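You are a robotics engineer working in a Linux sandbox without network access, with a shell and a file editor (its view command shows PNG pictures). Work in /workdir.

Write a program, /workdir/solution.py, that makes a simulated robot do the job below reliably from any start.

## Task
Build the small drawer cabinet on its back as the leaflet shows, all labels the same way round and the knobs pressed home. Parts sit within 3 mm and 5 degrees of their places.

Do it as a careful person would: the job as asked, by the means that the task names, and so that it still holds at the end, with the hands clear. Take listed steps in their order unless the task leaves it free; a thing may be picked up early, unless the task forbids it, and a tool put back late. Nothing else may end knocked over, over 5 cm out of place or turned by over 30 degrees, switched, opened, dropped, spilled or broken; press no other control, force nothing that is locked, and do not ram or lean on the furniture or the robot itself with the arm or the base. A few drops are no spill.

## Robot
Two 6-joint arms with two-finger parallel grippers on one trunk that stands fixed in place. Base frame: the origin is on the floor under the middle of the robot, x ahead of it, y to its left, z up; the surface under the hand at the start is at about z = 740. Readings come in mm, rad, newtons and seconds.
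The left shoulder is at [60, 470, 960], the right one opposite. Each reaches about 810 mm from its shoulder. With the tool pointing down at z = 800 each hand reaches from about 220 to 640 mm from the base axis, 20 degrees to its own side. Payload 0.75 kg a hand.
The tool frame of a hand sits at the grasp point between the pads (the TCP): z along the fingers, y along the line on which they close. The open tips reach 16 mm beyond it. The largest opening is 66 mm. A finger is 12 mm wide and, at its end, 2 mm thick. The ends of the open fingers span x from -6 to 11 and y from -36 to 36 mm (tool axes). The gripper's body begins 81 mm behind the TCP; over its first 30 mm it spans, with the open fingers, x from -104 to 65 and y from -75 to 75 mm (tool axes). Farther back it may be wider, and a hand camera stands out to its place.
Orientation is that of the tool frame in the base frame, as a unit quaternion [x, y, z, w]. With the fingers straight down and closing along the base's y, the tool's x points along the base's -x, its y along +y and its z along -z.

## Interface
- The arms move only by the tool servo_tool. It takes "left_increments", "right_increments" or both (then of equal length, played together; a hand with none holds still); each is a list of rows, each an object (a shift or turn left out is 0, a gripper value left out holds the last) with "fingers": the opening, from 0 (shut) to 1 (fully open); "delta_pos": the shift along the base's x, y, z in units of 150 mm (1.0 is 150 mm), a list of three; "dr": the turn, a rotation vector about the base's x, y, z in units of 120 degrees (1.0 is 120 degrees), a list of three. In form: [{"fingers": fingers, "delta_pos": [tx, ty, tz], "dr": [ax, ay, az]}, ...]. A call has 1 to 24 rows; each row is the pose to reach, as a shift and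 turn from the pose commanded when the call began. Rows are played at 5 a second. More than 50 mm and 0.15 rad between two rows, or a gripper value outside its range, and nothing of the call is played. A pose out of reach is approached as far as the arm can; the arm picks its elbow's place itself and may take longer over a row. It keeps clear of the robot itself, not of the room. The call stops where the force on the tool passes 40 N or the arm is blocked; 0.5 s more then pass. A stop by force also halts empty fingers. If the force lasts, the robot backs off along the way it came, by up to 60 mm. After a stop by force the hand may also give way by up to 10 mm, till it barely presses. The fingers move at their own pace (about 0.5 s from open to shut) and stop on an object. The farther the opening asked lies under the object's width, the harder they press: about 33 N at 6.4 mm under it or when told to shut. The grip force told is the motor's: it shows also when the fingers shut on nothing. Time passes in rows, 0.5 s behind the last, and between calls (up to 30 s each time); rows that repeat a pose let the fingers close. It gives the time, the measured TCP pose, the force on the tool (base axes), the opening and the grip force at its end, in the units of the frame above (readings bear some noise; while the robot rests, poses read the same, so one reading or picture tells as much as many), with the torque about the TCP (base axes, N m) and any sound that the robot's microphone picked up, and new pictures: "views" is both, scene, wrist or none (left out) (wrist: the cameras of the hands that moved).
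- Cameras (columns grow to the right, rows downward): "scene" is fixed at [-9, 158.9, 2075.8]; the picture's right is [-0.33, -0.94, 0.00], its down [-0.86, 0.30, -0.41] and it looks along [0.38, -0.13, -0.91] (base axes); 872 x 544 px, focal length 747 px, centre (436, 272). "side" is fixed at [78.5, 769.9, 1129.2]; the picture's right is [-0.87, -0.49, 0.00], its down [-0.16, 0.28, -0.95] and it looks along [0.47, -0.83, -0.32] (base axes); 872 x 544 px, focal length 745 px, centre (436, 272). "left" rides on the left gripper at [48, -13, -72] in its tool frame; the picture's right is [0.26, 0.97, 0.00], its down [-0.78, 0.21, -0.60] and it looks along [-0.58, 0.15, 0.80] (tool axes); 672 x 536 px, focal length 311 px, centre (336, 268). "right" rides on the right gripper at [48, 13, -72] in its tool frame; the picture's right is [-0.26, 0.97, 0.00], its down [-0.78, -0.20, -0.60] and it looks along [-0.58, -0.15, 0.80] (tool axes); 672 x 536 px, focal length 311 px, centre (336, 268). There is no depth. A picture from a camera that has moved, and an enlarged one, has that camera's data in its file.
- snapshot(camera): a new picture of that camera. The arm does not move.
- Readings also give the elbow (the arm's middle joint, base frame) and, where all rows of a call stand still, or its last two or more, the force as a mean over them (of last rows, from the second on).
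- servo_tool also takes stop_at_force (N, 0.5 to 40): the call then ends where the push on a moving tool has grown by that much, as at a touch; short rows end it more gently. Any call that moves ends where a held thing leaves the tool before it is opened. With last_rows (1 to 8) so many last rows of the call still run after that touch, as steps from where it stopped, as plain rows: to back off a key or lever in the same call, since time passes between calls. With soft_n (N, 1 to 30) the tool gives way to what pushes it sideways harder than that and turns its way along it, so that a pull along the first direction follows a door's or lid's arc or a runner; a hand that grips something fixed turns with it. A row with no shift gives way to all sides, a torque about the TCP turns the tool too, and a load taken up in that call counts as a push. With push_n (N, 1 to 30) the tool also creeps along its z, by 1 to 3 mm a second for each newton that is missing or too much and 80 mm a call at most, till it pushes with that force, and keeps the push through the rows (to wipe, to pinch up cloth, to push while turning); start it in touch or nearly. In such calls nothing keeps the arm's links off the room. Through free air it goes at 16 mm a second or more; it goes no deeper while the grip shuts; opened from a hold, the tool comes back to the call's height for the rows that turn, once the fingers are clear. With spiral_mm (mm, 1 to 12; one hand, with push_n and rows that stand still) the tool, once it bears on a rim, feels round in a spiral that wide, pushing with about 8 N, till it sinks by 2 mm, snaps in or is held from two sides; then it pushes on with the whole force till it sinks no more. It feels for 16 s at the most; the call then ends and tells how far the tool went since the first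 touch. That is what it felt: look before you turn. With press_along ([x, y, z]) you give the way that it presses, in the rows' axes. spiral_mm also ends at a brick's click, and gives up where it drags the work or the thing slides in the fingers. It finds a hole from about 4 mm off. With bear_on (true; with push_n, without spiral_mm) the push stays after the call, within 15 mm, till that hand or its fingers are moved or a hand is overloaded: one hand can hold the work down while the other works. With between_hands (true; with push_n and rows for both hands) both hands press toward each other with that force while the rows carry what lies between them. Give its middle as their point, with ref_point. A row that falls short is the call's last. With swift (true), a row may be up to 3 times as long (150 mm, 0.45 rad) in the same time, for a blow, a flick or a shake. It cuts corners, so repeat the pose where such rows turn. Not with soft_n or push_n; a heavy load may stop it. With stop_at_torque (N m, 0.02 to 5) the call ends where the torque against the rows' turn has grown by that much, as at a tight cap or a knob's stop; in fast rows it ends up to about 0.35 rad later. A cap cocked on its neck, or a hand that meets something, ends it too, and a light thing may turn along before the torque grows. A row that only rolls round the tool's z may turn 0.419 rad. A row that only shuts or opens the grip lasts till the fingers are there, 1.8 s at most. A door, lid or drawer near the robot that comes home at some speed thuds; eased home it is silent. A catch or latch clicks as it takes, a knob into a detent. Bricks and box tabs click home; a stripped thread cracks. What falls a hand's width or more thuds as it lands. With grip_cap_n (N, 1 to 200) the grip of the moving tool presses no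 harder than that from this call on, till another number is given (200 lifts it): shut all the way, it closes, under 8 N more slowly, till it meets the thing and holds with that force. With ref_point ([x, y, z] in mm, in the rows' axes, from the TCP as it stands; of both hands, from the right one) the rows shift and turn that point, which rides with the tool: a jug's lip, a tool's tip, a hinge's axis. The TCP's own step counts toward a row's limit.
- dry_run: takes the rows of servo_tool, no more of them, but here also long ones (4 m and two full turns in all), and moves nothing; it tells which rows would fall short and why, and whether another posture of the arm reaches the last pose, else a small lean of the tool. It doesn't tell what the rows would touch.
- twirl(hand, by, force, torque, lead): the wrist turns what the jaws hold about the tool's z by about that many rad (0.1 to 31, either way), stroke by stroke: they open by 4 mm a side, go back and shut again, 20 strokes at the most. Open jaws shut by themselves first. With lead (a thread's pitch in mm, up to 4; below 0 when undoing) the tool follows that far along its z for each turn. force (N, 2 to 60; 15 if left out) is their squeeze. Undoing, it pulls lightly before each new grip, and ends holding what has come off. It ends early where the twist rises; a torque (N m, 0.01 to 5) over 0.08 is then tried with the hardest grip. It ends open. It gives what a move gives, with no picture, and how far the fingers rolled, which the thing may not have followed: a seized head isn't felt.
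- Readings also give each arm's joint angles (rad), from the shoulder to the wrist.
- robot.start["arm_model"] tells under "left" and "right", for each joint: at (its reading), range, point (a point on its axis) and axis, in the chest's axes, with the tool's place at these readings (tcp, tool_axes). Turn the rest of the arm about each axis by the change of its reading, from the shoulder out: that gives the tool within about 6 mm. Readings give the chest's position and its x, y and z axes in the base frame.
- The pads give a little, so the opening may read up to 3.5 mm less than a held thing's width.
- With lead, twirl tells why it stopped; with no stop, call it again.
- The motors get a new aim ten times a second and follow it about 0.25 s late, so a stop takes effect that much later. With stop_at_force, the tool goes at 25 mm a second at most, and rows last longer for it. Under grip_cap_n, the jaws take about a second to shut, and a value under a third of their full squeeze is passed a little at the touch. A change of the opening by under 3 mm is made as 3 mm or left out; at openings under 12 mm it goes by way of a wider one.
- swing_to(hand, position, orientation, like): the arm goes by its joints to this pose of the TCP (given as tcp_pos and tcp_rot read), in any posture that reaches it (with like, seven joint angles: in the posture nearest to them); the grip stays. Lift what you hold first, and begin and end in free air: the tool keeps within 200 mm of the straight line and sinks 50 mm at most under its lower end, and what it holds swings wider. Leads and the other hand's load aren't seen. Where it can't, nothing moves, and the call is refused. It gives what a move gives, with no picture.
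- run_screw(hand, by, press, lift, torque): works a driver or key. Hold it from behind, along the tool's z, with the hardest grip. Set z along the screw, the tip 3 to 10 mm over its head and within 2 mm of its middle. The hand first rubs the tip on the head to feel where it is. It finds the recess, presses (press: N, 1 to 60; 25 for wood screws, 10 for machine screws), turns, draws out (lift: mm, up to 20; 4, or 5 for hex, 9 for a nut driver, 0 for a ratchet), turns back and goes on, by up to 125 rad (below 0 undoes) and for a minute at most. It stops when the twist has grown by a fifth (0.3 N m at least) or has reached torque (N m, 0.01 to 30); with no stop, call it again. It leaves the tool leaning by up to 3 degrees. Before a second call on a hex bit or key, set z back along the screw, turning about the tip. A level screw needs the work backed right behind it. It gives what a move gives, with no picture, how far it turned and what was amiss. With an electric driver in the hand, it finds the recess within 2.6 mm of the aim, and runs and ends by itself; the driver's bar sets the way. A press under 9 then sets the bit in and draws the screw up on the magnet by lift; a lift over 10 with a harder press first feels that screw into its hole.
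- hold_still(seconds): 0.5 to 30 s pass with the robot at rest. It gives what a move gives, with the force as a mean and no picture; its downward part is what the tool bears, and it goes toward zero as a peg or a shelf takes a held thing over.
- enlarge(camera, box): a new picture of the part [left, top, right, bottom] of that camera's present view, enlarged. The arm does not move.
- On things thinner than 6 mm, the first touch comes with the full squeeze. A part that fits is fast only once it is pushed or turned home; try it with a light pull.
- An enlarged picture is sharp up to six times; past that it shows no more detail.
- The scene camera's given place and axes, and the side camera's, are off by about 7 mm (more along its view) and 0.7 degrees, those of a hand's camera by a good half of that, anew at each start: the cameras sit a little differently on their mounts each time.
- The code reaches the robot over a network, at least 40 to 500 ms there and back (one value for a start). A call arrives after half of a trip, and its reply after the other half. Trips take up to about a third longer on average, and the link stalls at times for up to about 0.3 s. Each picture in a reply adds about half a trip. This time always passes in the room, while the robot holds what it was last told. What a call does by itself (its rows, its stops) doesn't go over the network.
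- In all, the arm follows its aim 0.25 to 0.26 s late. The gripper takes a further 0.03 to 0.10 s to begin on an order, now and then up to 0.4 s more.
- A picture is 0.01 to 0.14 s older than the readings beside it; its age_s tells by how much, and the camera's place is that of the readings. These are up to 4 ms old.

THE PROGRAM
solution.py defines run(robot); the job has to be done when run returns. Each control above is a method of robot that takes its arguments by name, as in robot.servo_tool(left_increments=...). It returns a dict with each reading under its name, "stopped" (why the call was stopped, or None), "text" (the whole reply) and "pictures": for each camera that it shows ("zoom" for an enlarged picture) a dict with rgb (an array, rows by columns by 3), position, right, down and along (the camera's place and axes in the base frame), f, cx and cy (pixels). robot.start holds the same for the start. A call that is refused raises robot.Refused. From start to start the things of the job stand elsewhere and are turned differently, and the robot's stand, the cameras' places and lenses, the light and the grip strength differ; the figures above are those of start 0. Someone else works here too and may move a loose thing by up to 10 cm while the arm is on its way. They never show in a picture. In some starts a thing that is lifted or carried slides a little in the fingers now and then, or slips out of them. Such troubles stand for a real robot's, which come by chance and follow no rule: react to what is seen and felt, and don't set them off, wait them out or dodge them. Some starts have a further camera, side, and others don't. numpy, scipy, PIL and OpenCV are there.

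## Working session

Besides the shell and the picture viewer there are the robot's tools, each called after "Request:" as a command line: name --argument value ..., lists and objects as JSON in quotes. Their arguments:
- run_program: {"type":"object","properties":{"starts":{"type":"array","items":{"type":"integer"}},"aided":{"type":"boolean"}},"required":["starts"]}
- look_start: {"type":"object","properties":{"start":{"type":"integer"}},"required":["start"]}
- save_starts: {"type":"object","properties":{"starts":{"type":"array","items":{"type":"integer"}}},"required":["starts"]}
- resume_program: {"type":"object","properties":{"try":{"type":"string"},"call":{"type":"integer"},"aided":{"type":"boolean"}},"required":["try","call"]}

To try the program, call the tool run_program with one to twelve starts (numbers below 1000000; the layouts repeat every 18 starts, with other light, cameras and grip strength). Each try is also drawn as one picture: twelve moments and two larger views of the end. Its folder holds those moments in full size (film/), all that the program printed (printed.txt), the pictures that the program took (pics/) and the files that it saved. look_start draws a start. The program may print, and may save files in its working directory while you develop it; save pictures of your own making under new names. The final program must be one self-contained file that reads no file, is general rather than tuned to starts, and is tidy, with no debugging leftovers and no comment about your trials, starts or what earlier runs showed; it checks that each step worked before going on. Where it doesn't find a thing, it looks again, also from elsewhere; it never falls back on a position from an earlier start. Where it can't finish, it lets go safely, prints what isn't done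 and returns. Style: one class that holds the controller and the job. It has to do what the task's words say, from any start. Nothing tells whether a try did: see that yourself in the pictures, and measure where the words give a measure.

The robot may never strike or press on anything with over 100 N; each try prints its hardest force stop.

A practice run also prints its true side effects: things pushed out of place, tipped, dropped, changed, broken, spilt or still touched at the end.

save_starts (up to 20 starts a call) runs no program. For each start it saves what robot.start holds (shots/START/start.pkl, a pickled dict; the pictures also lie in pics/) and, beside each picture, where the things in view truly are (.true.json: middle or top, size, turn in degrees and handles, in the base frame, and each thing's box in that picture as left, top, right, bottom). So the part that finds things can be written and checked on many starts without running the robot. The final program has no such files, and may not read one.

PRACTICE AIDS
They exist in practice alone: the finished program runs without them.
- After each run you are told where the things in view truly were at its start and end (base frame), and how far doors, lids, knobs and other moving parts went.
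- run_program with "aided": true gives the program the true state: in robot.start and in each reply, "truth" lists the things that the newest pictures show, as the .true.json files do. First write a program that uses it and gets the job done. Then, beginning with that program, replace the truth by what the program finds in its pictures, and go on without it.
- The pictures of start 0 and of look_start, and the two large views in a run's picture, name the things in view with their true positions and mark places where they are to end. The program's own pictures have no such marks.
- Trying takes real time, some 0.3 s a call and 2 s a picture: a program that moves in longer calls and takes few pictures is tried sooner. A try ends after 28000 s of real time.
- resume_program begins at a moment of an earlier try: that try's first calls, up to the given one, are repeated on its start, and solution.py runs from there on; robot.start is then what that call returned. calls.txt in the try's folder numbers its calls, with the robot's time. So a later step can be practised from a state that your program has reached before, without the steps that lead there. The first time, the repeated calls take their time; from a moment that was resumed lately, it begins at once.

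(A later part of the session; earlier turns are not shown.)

View /workdir/v/k5.png

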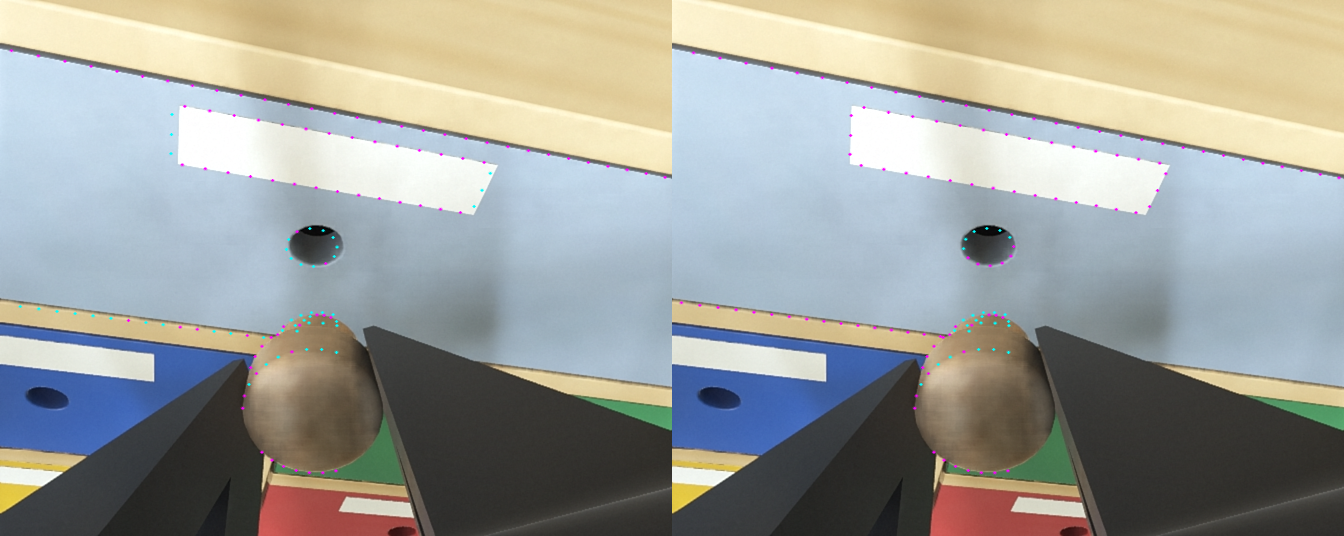

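```bash
cd /workdir && ls && wc -l p/*.py devkit.py && cat mk.sh && cat p/b_kit.py
```

```text
__pycache__
an1.py
an10.py
an11.py
an12.py
an13.py
an14.py
an15.py
an1b.py
an2.py
an3.py
an4.py
an5.py
an6.py
an7.py
an8.py
an9.py
dev0.py
devkit.py
kin0.py
lib.py
lib0.py
mk.sh
mont.py
p
pics
rows.pkl
runs
shots
solution.py
start0
t
tr.py
v
vis0.py
vis1.py
x
   131 p/a_geom.py
   311 p/b_kit.py
   312 p/c_arm.py
   227 p/d_see.py
   331 p/e_find.py
   308 p/f_hand.py
   320 p/g_job.py
     3 p/z_run.py
   145 devkit.py
  2088 total
#!/bin/bash
# mk.sh [experiment file] [resume checkpoint]: builds lib.py (offline) and solution.py
cd /workdir
cat p/[a-y]_*.py devkit.py > lib.py
if [ -z "$1" ]; then cat p/[a-z]_*.py > solution.py; else cat lib.py "$1" > solution.py; fi
if [ -n "$2" ]; then echo "RESUME = '/workdir/$2'" >> solution.py; python -c "
from lib import *
print('resume at call', Dev.restore('$2')._n)"; fi
python -m py_compile solution.py
# ---------------------------------------------------------------------------- the kit
# A part's frame has its origin in the middle of its underside and x along its length.

TABLE = 740.0
BOARD_TOP, GROOVE_FLOOR, CARCASS_TOP = 12.0, 4.0, 100.0
GROOVE_X, HOUSINGS = 95.5, (-81.0, -27.0, 27.0, 81.0)
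RACK_FLOOR, RACK_SLOTS = 8.0, 36.0 * np.arange(-3, 4)
TRAY_TOP, TRAY_HOLES = 12.0, np.array([(-128, y, 12.0) for y in range(-100, 101, 50)])
# A knob from its peg's tip upward, in round slices: bottom, top, radius.
KNOB_SLICES = np.array([(0, 6, 3.6), (6, 7.3, 6.4), (7.3, 13, 5.1), (13, 15, 7.2), (15, 22.3, 9), (22.3, 24, 8)])
NO_SIDE = np.zeros(3)


def outline(x0, x1, y0, y1, z, bright=1):
    """The edges of a level rectangle, each with the side on which the picture is brighter."""
    return [((x0, y0, z), (x1, y0, z), bright * Y), ((x0, y1, z), (x1, y1, z), -bright * Y),
            ((x0, y0, z), (x0, y1, z), bright * X), ((x1, y0, z), (x1, y1, z), -bright * X)]


def posts(xs, ys, z0, z1):
    return [((x, y, z0), (x, y, z1), NO_SIDE) for x in xs for y in ys]


def make_shape(kind, size, edges, solid=None, marks=(), step=3.0):
    """A part's hull, the boxes that hide things, points along its edges, and telling bright-dark pairs."""
    hull = boxes((-size[0] / 2, size[0] / 2, -size[1] / 2, size[1] / 2, 0, size[2]))
    rows = []
    for a, b, bright in edges:
        a, b = np.array(a, float), np.array(b, float)
        count = max(1, int(norm(b - a) / step))
        rows += [(a + (b - a) * (k + 0.5) / count, (b - a) / norm(b - a), bright) for k in range(count)]
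    points, along, bright = np.swapaxes(rows, 0, 1)
    return Record(kind=kind, size=np.array(size, float), hull=hull, points=points, along=along, bright=bright,
                  solid=grown(hull if solid is None else boxes(*solid), -0.12),
                  marks=np.array(marks or [(NO_SIDE, NO_SIDE)], float))


def corners(shape, T, scale=1):
    """The corners of a part's hull at these poses; every second one is a top corner."""
    return apply(T @ shape.hull[0], CUBE * scale)


def board_shape():
    edges = outline(-111, 111, -99, 99, BOARD_TOP)
    for x in (-GROOVE_X, GROOVE_X):
        edges += outline(x - 4.8, x + 4.8, -89.3, 89.3, BOARD_TOP, -1)
    return make_shape("board", (222, 198, BOARD_TOP), edges, step=4.0)


def side_shape():
    """The housings face +y."""
    ends = [-89] + [x + d for x in HOUSINGS for d in (-3.3, 3.3)] + [89]
    front, _, *short = outline(-89, 89, -4.5, 4.5, 96)
    edges = [front] + short + posts((-89, 89), (-4.5, 4.5), 0, 96) + outline(-89, 89, -4.5, 4.5, 0, 0)[:2]
    solid = [(-89, 89, -4.5, 1.5, 0, 96)]
    for x0, x1 in zip(ends[::2], ends[1::2]):
        solid.append((x0, x1, -4.5, 4.5, 0, 96))
        edges.append(((x0, 4.5, 96), (x1, 4.5, 96), -Y))
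    for x in HOUSINGS:
        back, _, *cheeks = outline(x - 3.3, x + 3.3, 1.5, 4.5, 96, -1)
        edges += [back] + cheeks + posts((x - 3.3, x + 3.3), (4.5,), 0, 96)
    marks = [((x + s * 5.6, 3, 96), (x + s, 3, 96)) for x in HOUSINGS for s in (-1, 1)]
    return make_shape("side", (178, 9, 96), edges, solid, marks)


def panel_shape(kind, length, slot=None, marks=()):
    a = length / 2
    edges = posts((-a, a), (-3, 3), 0, 88) + outline(-a, a, -3, 3, 0, 0)[:2]
    if slot is None:
        return make_shape(kind, (length, 6, 88), edges + outline(-a, a, -3, 3, 88))
    edges += posts((-3.3, 3.3), (-3, 3), *slot) + outline(-3.3, 3.3, -3, 3, 44, 0)[:2]
    for x0, x1 in [(-a, -3.3), (3.3, a)] if slot[1] == 88 else [(-a, a)]:
        edges += outline(x0, x1, -3, 3, 88)
    solid = [(-a, -3.3, -3, 3, 0, 88), (3.3, a, -3, 3, 0, 88), (-a, a, -3, 3, 44 - slot[0], 88 - slot[0])]
    return make_shape(kind, (length, 6, 88), edges, solid, marks)


def ring(radius, z, bright, count=12):
    """The edges of a level circle; bright is 1 where its inside is the brighter side."""
    rim = apply(turn(Z, np.arange(count + 1) * 360 / count), X)[:, 0] * radius / np.cos(np.pi / count)
    return [(a + z * Z, b + z * Z, -bright * (a + b)) for a, b in zip(rim, rim[1:])]


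def drawer_shape(length):
    """It stands on its back with the coloured front on top; the label lies toward -y, the open side toward +y."""
    a = length / 2
    edges = (outline(-a, a, -23.5, 23.5, 88, 0) + outline(-a, a, -23.5, 23.5, 82, 0) + outline(-a, a, -23.5, 21.5, 0, 0)
             + posts((-a, a), (-23.5, 21.5), 0, 82) + outline(-22, 22, -20.5, -11.5, 88) + ring(4, 88, 0)
             + posts((4 - a, a - 4), (21.5,), 5, 82) + outline(4 - a, a - 4, 0, 21.5, 5, 0)[1:2])
    solid = [(-a, a, -23.5, 23.5, 82, 88), (-a, a, -23.5, -19.5, 0, 88), (-a, a, -23.5, 21.5, 0, 5),
             (-a, 4 - a, -23.5, 21.5, 0, 88), (a - 4, a, -23.5, 21.5, 0, 88)]
    shape = make_shape("drawer", (length, 47, 88), edges, solid)
    xs, ys, zs = np.linspace(8 - a, a - 8, int(a / 6)), (-15, -5, 5, 15), range(12, 80, 12)
    shape.painted = np.vstack([np.transpose(g) for g in (
        grid(xs, ys[1:], (82, 88)), grid(xs, (-23.5, 23.5), 85), grid((-a, a), ys, 85))])
    shape.bare = np.vstack([np.transpose(g) for g in (
        grid(xs, (-23.5, -19.5), zs), grid(xs, ys, (0, 5)), grid((-a, 4 - a, a - 4, a), ys, zs))])
    return shape


def knob_shape():
    """It stands on the tip of its peg."""
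    rims = [(3.5, 0.2), (6.5, 6.1), (9, 15), (9, 22.3)]
    solid = [(-r * a, r * a, -r * b, r * b, low, high) for low, high, r in KNOB_SLICES[[0, 2, 4]]
             for a, b in ((0.92, 0.38), (0.7, 0.7), (0.38, 0.92))]
    return make_shape("knob", (18, 18, 24), [edge for r, z in rims for edge in ring(r, z, 0, int(2 * r) + 14)], solid)


BOARD, SIDE = board_shape(), side_shape()
PLAIN = panel_shape("plain panel", 187)
SLOTTED = panel_shape("slotted panel", 187, (44, 88),
                      [((s * 7, y, 88), (s * 1.5, y, 88)) for s in (-1, 1) for y in (-1, 1)])
UPRIGHT = panel_shape("upright", 101, (0, 44),
                      [((s * 45, 0, 88), (s * x, 0, 88)) for s in (-1, 1) for x in (56, 65, 75, 85)])
RACK = make_shape("rack", (200, 250, 30), outline(-100, 100, -125, 125, RACK_FLOOR, 0),
                  [(-100, 100, -125, 125, 0, RACK_FLOOR), (-45, 45, -125, 125, 0, 30)])
TRAY = make_shape("tray", (300, 250, TRAY_TOP), outline(-150, 150, -125, 125, TRAY_TOP, 0), step=5.0)
LEAFLET = make_shape("leaflet", (4, 420, 297), posts((0,), (-210, 210), 0, 297) + outline(0, 1, -210, 210, 0, 0)[2:3])
DRAWER, WIDE_DRAWER = drawer_shape(87), drawer_shape(181)
KNOB = knob_shape()
KNOB_LYING = shift(z=7.7) @ turn(Y, 73) @ shift(z=-12)
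# The drawers as the leaflet places them: name, shape, x and y on the board.
DRAWERS = [("wide", WIDE_DRAWER, 0, -54), ("green", DRAWER, -47, 0), ("blue", DRAWER, 47, 0),
           ("red", DRAWER, -47, 54), ("yellow", DRAWER, 47, 54)]
# Colours, counted from the table's: ranges of log red/green, log blue/green and log green.
TINTS = {"table": [(-0.12, 0.1, -0.13, 0.1, -1.2, 0.6)],
         "wide": [(0.06, 0.23, 0.07, 0.32, -0.4, 9), (0.06, 0.36, 0.02, 0.32, 0.25, 9)],
         "green": [(-9, -0.1, -9, -0.08, -9, 9)],
         "blue": [(-9, 0.1, 0.34, 9, -9, 9)],
         "red": [(0.75, 9, -0.3, 0.3, -9, 9)],
         "yellow": [(0.15, 0.6, -9, -0.34, 0.12, 9), (0.15, 0.7, -9, -0.9, -9, 9)],
         "tray": [(0.3, 0.75, -0.45, 0.02, -1.5, 0.05)],
         "wood": [(0.18, 0.55, -0.35, 0.1, -0.15, 9)],
         "paper": [(0.12, 0.36, -0.03, 0.2, 0.15, 9)]}


# ---------------------------------------------------------------------------- the robot

JOINTS = [0, 1, 3, 4, 5, 6]
# What each joint lags by (rad): a fixed part, and a part for each mm that the wrist is held out.
SAG = np.array([(0, 3.1, -8, 0, -1, 0), (0, -0.0475, 0, 0, 0, 0)]) * 1e-3
FRICTION = np.array([(2.2, 0, 5.8, 2, 2.4, 2), (0, 0.029, 0, 0, 0, 0)]) * 1e-3
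STIFFNESS = np.array([43, 265, 227, 10, 37, 10]) * 1e3  # N mm for each rad of lag
OFFSET_SPREAD = (0.015, 0.012, 0.012, 0.04, 0.025, 0.045)  # how far the joints may be off their readings, rad
TIP, FULL_OPENING = 16.0, 66.0
PALM = boxes((-19, 21, -76, 76, -96, -70), (-36, 34, -76, 76, -99, -93), (-39, 26, -23, 23, -132, -86),
             (-114, -39, -23, 23, -139, -92), (20, 68, -28, 28, -95, -68), (-36, 36, -36, 36, -215, -130))
# A finger in slices: x0, x1, how far its inner and outer faces stand from the opening, z0, z1.
FINGER = np.array([(-3.5, 9.5, 0, 4.5, 10, 16), (-7, 12, 0.5, 7.5, 4, 10), (-10, 14, 1, 11, -4, 4),
                   (-13, 18, 2, 16, -14, -4), (-19, 23, 3, 21, -28, -14), (-26, 31, 4, 27, -70, -28)])
ROBOT_BODY = boxes((-200, 180, -640, 640, 700, 835), (-60, 150, 380, 560, 835, 910),
                   (-60, 150, -560, -380, 835, 910), (-200, 60, -120, 120, 835, 1700))
WALL = boxes((-400, 1000, -800, -605, 700, 1700))  # the table's right end stands at a wall


def fingertip_shape():
    """The outline of the fully open fingertips, as a hand's camera sees it."""
    edges = []
    for mirror in (1, 1, 1), (1, -1, 1):
        a, b, c, d, e = np.array([(11.5, 42.85, 0), (8.26, 36, 16.1), (8.26, 32.8, 16.1), (-1.2, 32.8, 16.1),
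                                  (-7.16, 34.45, 0)]) * mirror
        edges += [(a, b, X), (c, d, -Y * mirror), (d, e, -Y * mirror)]
    return make_shape("fingertips", (1, 1, 1), edges, step=1.0)


FINGERTIPS = fingertip_shape()
PINCH, APPROACH, RETREAT = 12.0, 55.0, 40.0  # how far beyond the TCP the fingers pinch, and how far back a grip begins and ends


def pinches(xs, leans, height, width, opening, near=30, tolerance=1.5, sink=0.0, cant=0):
    """Tool poses that close across a part's y from above and lean along its length.

    The hand settles within the tolerance when it is near, and then goes lower than the pose by the sink.
    It comes canted crosswise by so many degrees; the part then tips into line as the fingers shut.
    """
    x, lean, half_turn = grid(xs, leans, (0, 180))
    poses = shift(x, 0, height) @ turn(Y, lean) @ turn(Z, half_turn) @ turn(X, 180) @ shift(-3.5, 0, -PINCH)
    return Record(poses=poses, width=width, opening=opening, near=near, tolerance=tolerance, sink=sink,
                  cant=shift(z=height) @ turn(X, cant) @ shift(z=-height), cost=(x / 70) ** 2 + (lean / 55) ** 2 + abs(cant) / 6,
                  few=(x * lean >= 0) & np.isin(abs(x), (0, max(xs))) & (lean % 10 == 0))


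def reframed(grips, *frames):
    """The same grips in each of these frames."""
    poses = np.reshape(frames, (-1, 1, 4, 4)) @ grips.poses
    return Record(**{**vars(grips), "poses": poses.reshape(-1, 4, 4), "cost": np.tile(grips.cost, len(poses))})


def chosen(grips, some):
    return Record(**{**vars(grips), "poses": grips.poses[some], "cost": grips.cost[some]})


BOARD_GRIPS = reframed(pinches(range(-70, 71, 10), (-25, -15, 0, 15, 25), BOARD_TOP - 0.5, 10.7, 17.5, 12, 0.7),
                       flat(-105.2, 0, 0, 90), flat(105.2, 0, 0, 90))
STANDING_KNOB_GRIPS = reframed(pinches([0], (-30, -15, 0, 15, 30), 19, 18, 32, tolerance=0.7),
                               turn(Z, np.arange(0, 180, 30)))
LYING_KNOB_GRIPS = pinches([0], (-27, -35, -43), 19.5, 18, 30, tolerance=0.7, sink=1.0)
# A lying knob is carried across its head, or end to end.
KNOB_CARRYING_GRIPS = [
    reframed(pinches([0], range(-30, 31, 15), -0.5, 18, 28, tolerance=0.7, sink=2.0), shift(z=19) @ turn(Y, -73)),
    reframed(pinches([0], range(-30, 31, 10), 7.5, 24, 36, tolerance=0.7, sink=4.5), inv(KNOB_LYING) @ turn(Z, 90))]


def drawer_carrying_grips(shape):
    """Across the front or the back, and through the open side round an end wall."""
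    a, wall = shape.size[0] / 2, pose(np.column_stack([Z, X, Y]), 44 * Z)
    return [reframed(pinches((10 - a, 0, a - 10), range(-60, 61, 10), 85, 47, 64), np.eye(4), shift(z=88) @ turn(Y, 180)),
            reframed(pinches((-20, -10, 0), range(-60, 61, 10), 14, 4, 22), shift(2 - a) @ wall, shift(a - 2) @ wall),
            *(pinches((20 - a, 0, a - 20), range(-30, 31, 15), 79, 47, 65, cant=cant) for cant in (-14, 14))]


# ---------------------------------------------------------------------------- the leaflet's steps
# The fits are tighter than the arms are exact. So a part goes in with one bottom corner first, is pressed
# lightly against the walls at that corner, and only then is set straight.

def leaning(corner, steps):
    """Poses of a part, counted from its place, that lead with one bottom corner.

    A step holds how far the part dips toward that corner lengthwise and crosswise (degrees), the corner's
    shift outward, lengthwise and crosswise, and upward (mm), and its push outward and downward (N).
    The crosswise dip turns about the height given with the corner.
    """
    (sx, sy), (pitch, roll, x, y, z) = np.sign(corner[:2]), np.transpose(steps)[:5]
    end, flank = shift(corner[0]), shift(0, *corner[1:])
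    return shift(sx * x, sy * y, z) @ flank @ turn(X, -sy * roll) @ inv(flank) @ end @ turn(Y, sx * pitch) @ inv(end)


def askew(signs, steps):
    """Poses of a panel, counted from its place, from the crosswise shifts of both ends, and lengthwise and up."""
    (sx, sy), (a, b, x, z) = signs, np.transpose(steps)
    return flat(sx * x, sy * (a + b) / 2, z, sx * sy * np.degrees(np.arcsin((a - b) / PLAIN.size[0])))


def corner_place(name, shape, grips, homes, steps, corner=None, signs=((1, 1), (1, -1), (-1, 1), (-1, -1)), costs=0.0):
    leads = np.c_[signs, np.ones(len(signs))] * (corner or shape.size * (0.5, 0.5, 0))
    ways = [Record(home=home, corner=lead, poses=home @ leaning(lead, steps)) for home in homes for lead in leads]
    return Record(name=name, shape=shape, grips=grips, ways=ways, costs=costs, steps=np.array(steps))


def side_place(sign):
    steps = [(4, 14, -5, -4, 20, 0, 0, 0), (4, 14, -5, -4, 4, 0, 0, 0), (4, 14, 0, 0, 3, 0.6, 0.6, 0.3),
             (4, 0, 0, 0, 0, 0.7, 0.4, 0.3), (0, 0, 0, 0, -1, 0.5, 0, 0.7), (0, 0, 0, 0, -1, 0, 0, 1.2)]
    return corner_place("side", SIDE, pinches(range(-40, 41, 10), range(-45, 46, 5), 82, 9, 24),
                        [flat(sign * GROOVE_X, 0, GROOVE_FLOOR, sign * 90)], steps)


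def panel_place(shape, y):
    """A panel goes down askew between the sides, then swings straight so that its ends latch into the housings."""
    ahead = 3 if abs(y) > 50 else 20
    steps = [(ahead, ahead - 64, 0, 100), (ahead, ahead - 64, 0, 74), (3, -42, 3, 74), (-1, -42, 3, 74), (0, -8, 0, 74),
             (0, 5, 0, 74), (0, -5, 0, 74), (5, 0, 0, 74), (-5, 0, 0, 74), (0, 0, 0, 74), (0, 0, 0, -1.5)]
    homes = [(flat(0, y, BOARD_TOP, angle), np.sign(y) * sign) for angle, sign in ((0, 1), (180, -1))]
    ways = [Record(home=home, poses=home @ askew((end, sign), steps)) for home, sign in homes for end in (1, -1)]
    xs = [x for x in range(-40, 41, 10) if shape is PLAIN or abs(x) > 15]
    return Record(name=shape.kind, shape=shape, grips=pinches(xs, range(-45, 46, 5), 74, 6, 22), ways=ways, costs=0.0)


def upright_place():
    steps = [(10, 10, -5, -3, 100, 0, 0, 0), (10, 10, -5, -3, 84, 0, 0, 0), (10, 10, -0.2, -3, 84, 0.7, 0, 0),
             (8, 10, -1.2, -3, 76, 0.5, 0, 1), (4, 10, -0.5, -3, 74, 0.3, 0, 1), (0, 10, 0, -3, 66, 0, 0, 0),
             (0, 10, 0, -3, 50, 0, 0, 0), (0, 10, 0, -3, 43.4, 0, 0, 0), (0, 10, 0, 0, 42.5, 0, 0.8, 1),
             (0, 5, 0, 0, 41, 0, 0.8, 1), (0, 0, 0, 0, 36, 0, 0.3, 1), (0, 0, 0, 0, -1, 0, 0, 0.5)]
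    return corner_place("upright", UPRIGHT, pinches(range(-35, 36, 5), range(-45, 46, 5), 74, 6, 22),
                        [flat(0, HOUSINGS[2], BOARD_TOP, angle) for angle in (90, -90)], steps, (50.5, 3, 44))


def drawer_place(colour, shape, x, y):
    """The fingers stay above the carcass: the drawer sinks the last centimetre by itself."""
    dip = np.degrees(np.arcsin(12 / shape.size[0]))
    steps = [(dip, 14, -5, -4, 100, 0, 0, 0), (dip, 14, -5, -4, 82, 0, 0, 0), (dip, 14, 0, -4, 82, 0.7, 0, 0),
             (0, 14, 0, -4, 82, 0.7, 0, 0), (0, 14, 0, 0, 82, 0.2, 0.7, 0), (0, 0, 0, 0, 81, 0, 0.7, 0.3),
             (0, 0, 0, 0, 70, 0, 0.3, 0.5), (0, 0, 0, 0, 11.5, 0, 0.5, 0)]
    return corner_place(colour + " drawer", shape, pinches(range(-20, 21, 10), range(-35, 36, 5), 85, 47, 62),
                        [shift(x, y, BOARD_TOP)], steps, signs=((1, -1), (-1, -1)), costs=(0.5 * (x > 0), 0.5 * (x < 0)))


def knob_place(colour, x, y):
    steps = [(18, 18, -2.1, -2.1, 20, 0, 0, 0), (18, 18, -2.1, -2.1, 3.5, 0, 0, 1.5), (18, 18, 0, 0, 3, 0.8, 0.8, 1.3),
             (7, 7, 0, 0, 3, 0.6, 0.6, 1.2), (0, 0, 0, 0, 2, 0.2, 0.2, 1.2), (0, 0, 0, 0, -1, 0, 0, 1.5)]
    homes = flat(x, y, BOARD_TOP + 82, np.arange(0, 360, 30))
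    place = corner_place("knob", KNOB, STANDING_KNOB_GRIPS, homes, steps, (2.5, 2.5, 0))
    place.drawer = colour + " drawer"
    return place


CARCASS = ([side_place(1), side_place(-1)] + [panel_place(PLAIN, HOUSINGS[k]) for k in (0, 3, 1)]
           + [panel_place(SLOTTED, HOUSINGS[2]), upright_place()])
CELLS = [drawer_place(*row) for row in DRAWERS]
HOLES = [knob_place(colour, x, y) for colour, _, x, y in DRAWERS]

# Where the right hand's camera looks for drawers and knobs, first and then further, and where they are sought.
TRAY_SIDE = [(340, -120), (350, -300), (480, -420), (500, -290), (640, -320), (570, -180)]
WHOLE_TABLE = [(340, -480), (620, -480), (450, -150), (330, 0), (560, -40), (680, -230)]
LOOSE_AREA = (230, 780, -590, 120)

# Rounds of an edge fit: search width (px), number of guesses, their spread, shrinking tolerances (px).
FINE = [(4, 1, 0.0, (2, 1.5, 1.5)), (4, 1, 0.0, (1.5, 1.5))]
NEAR = [(12, 40, 0.7, (5, 4, 3, 2, 2))] + FINE
WIDE = [(40, 150, 1.0, (12, 8, 6, 4, 3, 3)), (10, 30, 0.2, (4, 3, 2, 2))] + FINE


def freedom(mm, rad, up=None, tilt=None):
    """How far a pose may be off: three shifts and three turns in its own axes."""
    tilt = rad if tilt is None else tilt
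    return np.array([mm, mm, mm if up is None else up, tilt, tilt, rad], float)


class Setback(Exception):
    """A step did not work out."""
```

```bash
cd /workdir && cat p/f_hand.py
```

```text
    # ------------------------------------------------------------------------ taking hold

    def access(self, arm, thing, grips, poses=None, gone=()):
        """For each grip, the arm's ease and the hand's room in taking the thing up, where it is or at these poses."""
        tools = grips.cant @ grips.poses
        starts = (self.world(thing) if poses is None else poses[:, None]) @ tools
        back, others = shift(z=-APPROACH), self.obstacles(skip=[thing, *gone])
        qs = self.angles(arm, np.array([starts, starts @ back, shift(z=0 if thing is self.board else 40) @ starts]))
        ease, hand = self.ease(arm, qs).min(0), self.hand_boxes(grips.opening)
        own = np.minimum(gap(tools[:, None] @ (PALM if thing is self.board else hand), thing.shape.solid),
                         gap((tools @ back)[:, None] @ self.hand_boxes(FULL_OPENING), thing.shape.hull) - 2)
        room = np.where(ease > 0, own, 0)
        for boxes_of in (lambda some: self.arm_boxes(arm, qs[0][some], grips.opening),
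                         lambda some: (starts[some] @ shift(z=-25))[:, None] @ hand,
                         lambda some: grown(self.arm_boxes(arm, qs[1][some], FULL_OPENING), 2)):
            some = room > 1.5
            if some.any():
                room[some] = np.minimum(room[some], gap(boxes_of(some), others, 8.0))
        return np.where(room > 1.5, ease, -1), room

    def plan_grip(self, arm, thing, grips, ways, costs=0.0):
        """The best grip for taking the thing through one of these lists of poses, or None."""
        ease, room = self.access(arm, thing, grips)
        usable, others = np.nonzero(ease > 0)[0], self.obstacles(skip=[thing])
        if not len(usable) or not len(ways):
            return None

        def postures(ways, grip_poses):
            tools = ways @ grip_poses
            return self.angles(arm, np.concatenate([tools, tools[..., -1:, :, :] @ shift(z=-RETREAT)], -3))
        ways = np.asarray(ways)
        ease = np.minimum(ease[usable], np.transpose([self.ease(arm, postures(ways, T)).min(-1) for T in grips.poses[usable]]))
        merit = (np.where(ease > 0, 2 * np.minimum(ease, 0.6) + 0.3 * ease, -np.inf) - np.reshape(costs, (-1, 1))
                 + 0.1 * room[usable] - grips.cost[usable])
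        best = Record(merit=-np.inf)
        for batch in np.array_split(np.argsort(-merit, None), merit.size // 40 + 1)[:150]:
            w, g = np.unravel_index(batch, merit.shape)
            if merit[w[0], g[0]] <= best.merit:
                break
            qs = postures(ways[w], grips.poses[usable[g], None]).reshape(-1, 6)
            room = gap(self.arm_boxes(arm, qs, grips.opening), others, 8.0).reshape(len(w), -1).min(1)
            values = np.where(room > 1.5, merit[w, g] + 0.1 * (room - 8), -np.inf)
            k = values.argmax()
            if values[k] > best.merit:
                best = Record(**vars(grips), arm=arm, thing=thing, pose=grips.poses[usable[g[k]]], way=w[k],
                              merit=values[k], ease=ease[w[k], g[k]])
        return best if best.merit > -np.inf else None

    @staticmethod
    def best_of(plans):
        return max((plan for plan in plans if plan), key=lambda plan: plan.merit, default=None)

    def refit(self, view, thing):
        """Corrects a loose thing's pose from a near view. Tells whether it is there."""
        before = thing.local
        if thing.shape is KNOB:
            thing.local, thing.match = self.fit_knob([view], [self.paleness(view, thing)], apply(before, 12 * Z)[0],
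                                                     before[2, 2] > 0.99)
        else:
            for rounds, mm in (NEAR, 3), (WIDE, 6):
                thing.local = before
                self.fit([view], [thing], [(thing, freedom(mm, mm / 300, 2, 0.005))], rounds)
                if thing.match >= 0.75:
                    break
        if thing.match < 0.6:
            thing.local = before
        return thing.match >= 0.6

    def take(self, grip):
        arm, thing = grip.arm, grip.thing
        arm.fingers = FULL_OPENING
        self.travel(arm, self.angles(arm, self.world(thing) @ grip.cant @ grip.pose @ shift(z=-APPROACH)))
        if not self.refit(self.shoot(arm), thing):
            raise Setback(f"the {thing.name} is not where it was")
        T = self.world(thing) @ grip.cant @ grip.pose
        near = T @ shift(z=-grip.near)
        self.glide(arm, near, fingers=grip.opening)
        self.settle(arm, near, tolerance=grip.tolerance)
        self.glide(arm, shift(z=-grip.sink) @ T, stride=4, free=False)
        if norm(at(arm.tool.local) - at(T)) > 4 + grip.sink:
            raise Setback(f"the fingers do not get round the {thing.name}")
        miss = twist(untwist(inv(arm.tool.local) @ T) * (1, 0, 1, 0, 1, 0))
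        arm.grip = grip
        self.set_fingers(arm, 0)
        if not self.grips_it(arm):
            raise Setback(f"the fingers missed the {thing.name}")
        arm.held, thing.parent, thing.local = thing, arm.tool, miss @ inv(grip.pose)

    @staticmethod
    def grips_it(arm):
        return max(arm.grip.width - 4.5, 1.5) < arm.opening < arm.grip.width + 3

    def carry(self, arm, *poses, **options):
        """Moves the held thing along straight lines through these poses."""
        return self.glide(arm, *(T @ inv(arm.held.local) for T in poses), **options)

    def displace(self, arm, vector, **options):
        """Shifts the tool by this much, or as far as the arm reaches."""
        poses = pose(place=np.linspace(0, vector, 9)) @ arm.tool.local
        ease = self.ease(arm, self.angles(arm, poses))
        reached = np.cumprod(ease > min(ease[0] - 0.02, -0.1)).sum()
        self.glide(arm, poses[reached - 1], **options)

    def lift(self, arm, height, **options):
        self.displace(arm, height * Z, **options)

    def draw_back(self, arm, **options):
        self.displace(arm, -RETREAT * arm.tool.local[:3, 2], **options)

    def let_go(self, arm, parent=None):
        self.attach(arm.held, parent)
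        arm.held = None
        self.set_fingers(arm, arm.grip.opening - 1)
        self.draw_back(arm)

    def bring(self, arm, T):
        """Carries the held thing through free air to this pose, arriving from above."""
        goals = self.angles(arm, shift(z=np.array([15, 8, 0])) @ T @ inv(arm.held.local))
        self.travel(arm, next((q for q in goals if self.ease(arm, q) > 0), goals[-1]))
        self.carry(arm, T, stride=3)

    # ------------------------------------------------------------------------ measuring at the cabinet

    def cabinet(self):
        return [t for t in self.things if self.rides_on(t, self.board) and t.shape is not KNOB]

    def find_cabinet(self, view):
        """Corrects the board's pose from a view, as that hand's camera has it."""
        before = self.board.local
        for rounds, mm in (NEAR, 3), (WIDE, 10):
            self.board.local = before
            self.fit([view], self.cabinet(), [(self.board, freedom(mm, mm / 300, 1, 0.002))], rounds)
            if sum(t.shown * (t.match - 0.6) for t in self.cabinet()) >= 0:
                return
        self.board.local = before
        raise Setback("the cabinet is not where it was")

    def views_of(self, arm, points, count, **options):
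        """Views of these points from directions that differ, each placed against the cabinet, and their close-ups."""
        centre, views, close_ups = points.mean(0), [], []

        def cost(qs, cameras):
            ways = (at(cameras) - centre) / norm(at(cameras) - centre)[:, None]
            alike = [ways @ (at(v.local) - centre) / norm(at(v.local) - centre) for v in views]
            return 0.2 * abs(qs - arm.q).sum(1) + 6 * np.max(alike + [np.full(len(qs), 0.6)], 0)
        for _ in range(count):
            view = self.look(arm, points, azimuths=range(0, 360, 20), cost=cost, **options)
            if view:
                views.append(view)
                close_ups.append(self.shoot(arm, points))
                self.attach(close_ups[-1], view)
                self.fit([view], self.cabinet(), [(view, freedom(3, 0.008))])
        return views, close_ups

    def fit_held(self, views, thing):
        """Corrects the held thing's pose in the fingers, where it may have slid."""
        before, trials = thing.local, []
        for rounds, free in (NEAR, freedom(2, 0.012)), (WIDE, np.array([6, 1, 6, 0.015, 0.08, 0.015])):
            thing.local = before
            self.fit(views, [thing], [(thing, free)], rounds)
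            trials.append((thing.match, thing.local))
            if thing.match > 0.85:
                break
        thing.match, thing.local = max(trials, key=lambda trial: trial[0])

    def watch(self, arm, place, way):
        """Measures the held part against the cabinet, and tells the frame that its way counts from."""
        thing, view = arm.held, self.shoot(arm)
        self.find_cabinet(view)
        if thing.shape is KNOB:
            return self.watch_knob(arm, self.named(place.drawer), way.home)
        if thing.shape.kind == "drawer":
            self.fit_held([view], thing)
        else:
            self.watch_panel(arm, view, self.board.local @ way.home @ shift(z=9 if thing.shape is SIDE else 89))
        return self.board.local

    def watch_panel(self, arm, view, target):
        """A hand's own camera sees a thin part edge on, so the other hand's camera helps."""
        thing = arm.held
        rim = np.array([(x, y, 0) for x in np.linspace(-1, 1, 7) for y in (-1, 1)]) * (thing.shape.size / 2 + 1.5)
        points = np.concatenate([apply(self.world(thing), np.concatenate([rim, rim + Z * 40])), apply(target, rim)])
        views, close_ups = self.views_of(self.other(arm), points, 2, elevations=(20, 30, 40, 50),
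                                         distances=(200, 240, 290), share=0.4)
        self.fit_held(views or [view], thing)
        self.fit(views + close_ups, [thing] + self.cabinet(),
                 [(thing, freedom(2, 0.008))] + [(v, freedom(1, 0.003)) for v in views], FINE)

    def watch_knob(self, arm, drawer, home):
        """A touch on the drawer's front tells the knob's height in the fingers, a close-up tells the rest."""
        knob = arm.held
        close_up = self.shoot(arm, np.vstack([apply(self.world(drawer), CUBE * (28, 28, 0) + 88 * Z),
                                              corners(KNOB, self.world(knob))]))
        self.fit([close_up], [drawer], [(drawer, freedom(1.5, 0.005, 0.5, 0.002))], FINE)
        board = self.world(drawer) @ inv(drawer.home)
        aside = board @ shift(x=13) @ home
        self.carry(arm, shift(z=16) @ aside, stride=3)
        self.push(arm, at(aside), 1.5, shift(z=-1) @ aside @ inv(knob.local))
        knob.local = knob.local @ shift(z=6 - (at(self.world(knob)) - at(aside))[2])
        self.carry(arm, shift(z=16) @ aside, stride=3)
        self.fit([close_up], [knob], [(knob, freedom(2, 0.02, 0.2))], WIDE)
        return board

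    def misplacement(self, views, thing):
        """Measures a part in the cabinet, and tells how far its corners are from its place."""
        thing.local = thing.home
        self.fit(views, [thing], [(thing, np.array([1.5, 1, 3, 0.004, 0.02, 0.006]))])
        if thing.match < 0.5:
            return np.inf
        return norm(corners(thing.shape, thing.local) - corners(thing.shape, thing.home))[1::2].max()

    def inspect(self, arm, thing):
        """Tells whether a part that was let go sits in its place. In doubt it looks from two more sides."""
        arm.fingers = FULL_OPENING
        self.lift(arm, 40)
        view = self.shoot(arm)
        self.fit([view], [t for t in self.cabinet() if t is not thing], [(view, freedom(3, 0.008))])
        if self.misplacement([view], thing) > 2.5:
            thing.local = thing.home
            top = corners(thing.shape, self.world(thing), (1, 1, 1.05))[1::2]
            views, close_ups = self.views_of(arm, top, 2, elevations=(35, 45, 55), distances=(200, 250), share=0.7)
            if self.misplacement(views + close_ups, thing) > 3.5:
                return False
        thing.local = thing.home if thing.shape.kind != "drawer" else thing.local
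        return True

    # ------------------------------------------------------------------------ fitting parts in

    def lower_onto(self, arm, T):
        """Comes down the last bit through free air, exactly over this pose."""
        T = shift(z=-6) @ T
        self.carry(arm, T, stride=3)
        self.settle(arm, T @ inv(arm.held.local), height=3)

    def lead_in(self, arm, place, way, board):
        """Leads the held part in, corner first. Tells whether it went down all the way."""
        thing, poses, corner = arm.held, board @ way.poses, way.corner
        forces = place.steps[:, 5:] * (*np.sign(corner[:2]), -1) @ (board @ way.home)[:3, :3].T
        aims = self.loaded(arm, poses @ inv(thing.local), apply(poses, corner)[:, 0], forces)
        self.lower_onto(arm, poses[0])
        for T, aim in zip(poses[1:], aims[1:]):
            self.glide(arm, aim, stride=4 if norm(at(T) - at(self.world(thing))) > 30 else 2, free=False)
            if (apply(self.world(thing), corner) - apply(T, corner))[0, 2] > 6:
                return False
        return (at(self.world(thing)) - at(poses[-1]))[2] < 4.5

    def latch_in(self, arm, way, board):
        """Swings the held panel into its housings and lowers it. Tells whether it went down all the way."""
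        poses = board @ way.poses
        self.lower_onto(arm, poses[0])
        for stage, stride in (poses[1:2], 3), (poses[2:5], 2), (poses[5:-1], 0.5), (poses[-1:], 4):
            self.carry(arm, *stage, stride=stride, free=False)
            if (at(self.world(arm.held)) - at(stage[-1]))[2] > 5:
                return False
        return True

    def insert(self, arm, place, way):
        """Puts the held part into its place, measuring anew for each try."""
        thing, self.snapped = arm.held, False
        for attempt in range(6):
            self.bring(arm, self.board.local @ way.poses[0])
            measured = self.watch(arm, place, way)
            board = measured @ shift(*self.random.normal(size=2) * (0.7 if thing.shape is KNOB else 0.4) * max(attempt - 1, 0))
            self.carry(arm, board @ way.poses[0], stride=3)
            if self.latch_in(arm, way, board) if "panel" in thing.name else self.lead_in(arm, place, way, board):
                break
            self.lift(arm, (at(board @ way.poses[0]) - at(self.world(thing)))[2], stride=4, free=False)
        else:
            raise Setback(f"the {thing.name} does not go in")
        self.let_go(arm, self.board)
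        thing.local = thing.home = inv(self.board.local) @ measured @ way.home
        if thing.shape is KNOB:
            self.press_home(arm, apply(self.world(thing), 24 * Z)[0])
        if not self.inspect(arm, thing):
            self.attach(thing, None)
            raise Setback(f"the {thing.name} does not sit in its place")

    def push(self, arm, point, force, T):
        """With the tool at this pose, presses down on the point with this force."""
        self.glide(arm, self.loaded(arm, T, point, -force * Z), stride=2 if force < 3 else 3, free=False)

    def poise(self, arm, point):
        """Brings the shut fingertips over the point, posed so that pressing bends the wrist least. Tells that pose."""
        way, lean, roll = grid(range(0, 360, 30), (0, 5, 10, 15, 22, 30, 40), range(0, 360, 20))
        tools = flat(*point, way) @ turn(Y, lean) @ turn(Z, roll) @ turn(X, 180) @ shift(-2.5, 0, -TIP)
        qs = self.angles(arm, shift(z=np.array([[3], [25]])) @ tools)
        bend = abs(self.angles(arm, self.loaded(arm, tools, point, -5 * Z)) - self.angles(arm, tools)).sum(1)
        ease = self.ease(arm, qs).min(0)
        costs = np.where(ease > 0, lean / 50 + 5 * bend + 0.05 * abs(qs[0] - arm.q).sum(1) - 2 * np.minimum(ease, 0.3), np.inf)
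        T, arm.fingers = tools[costs.argmin()], 0
        self.travel(arm, qs[1, costs.argmin()])
        self.glide(arm, shift(z=9) @ T, stride=3)
        self.settle(arm, shift(z=9) @ T, TIP * Z[None], height=2.5)
        return T

    def press_home(self, arm, point):
        """Presses ever harder on a knob's head until it snaps in, or gives way where no knob is."""
        T = self.poise(arm, point)
        try:
            for force in 2, 8, 13, 18, 22, 26, 30, 34:
                self.push(arm, point, force, T)
                if self.snapped or (at(T) - at(arm.tool.local))[2] > 8:
                    break
        except Setback:
            pass
        self.glide(arm, shift(z=12) @ arm.tool.local, stride=5, free=False)
        self.lift(arm, 30)
```

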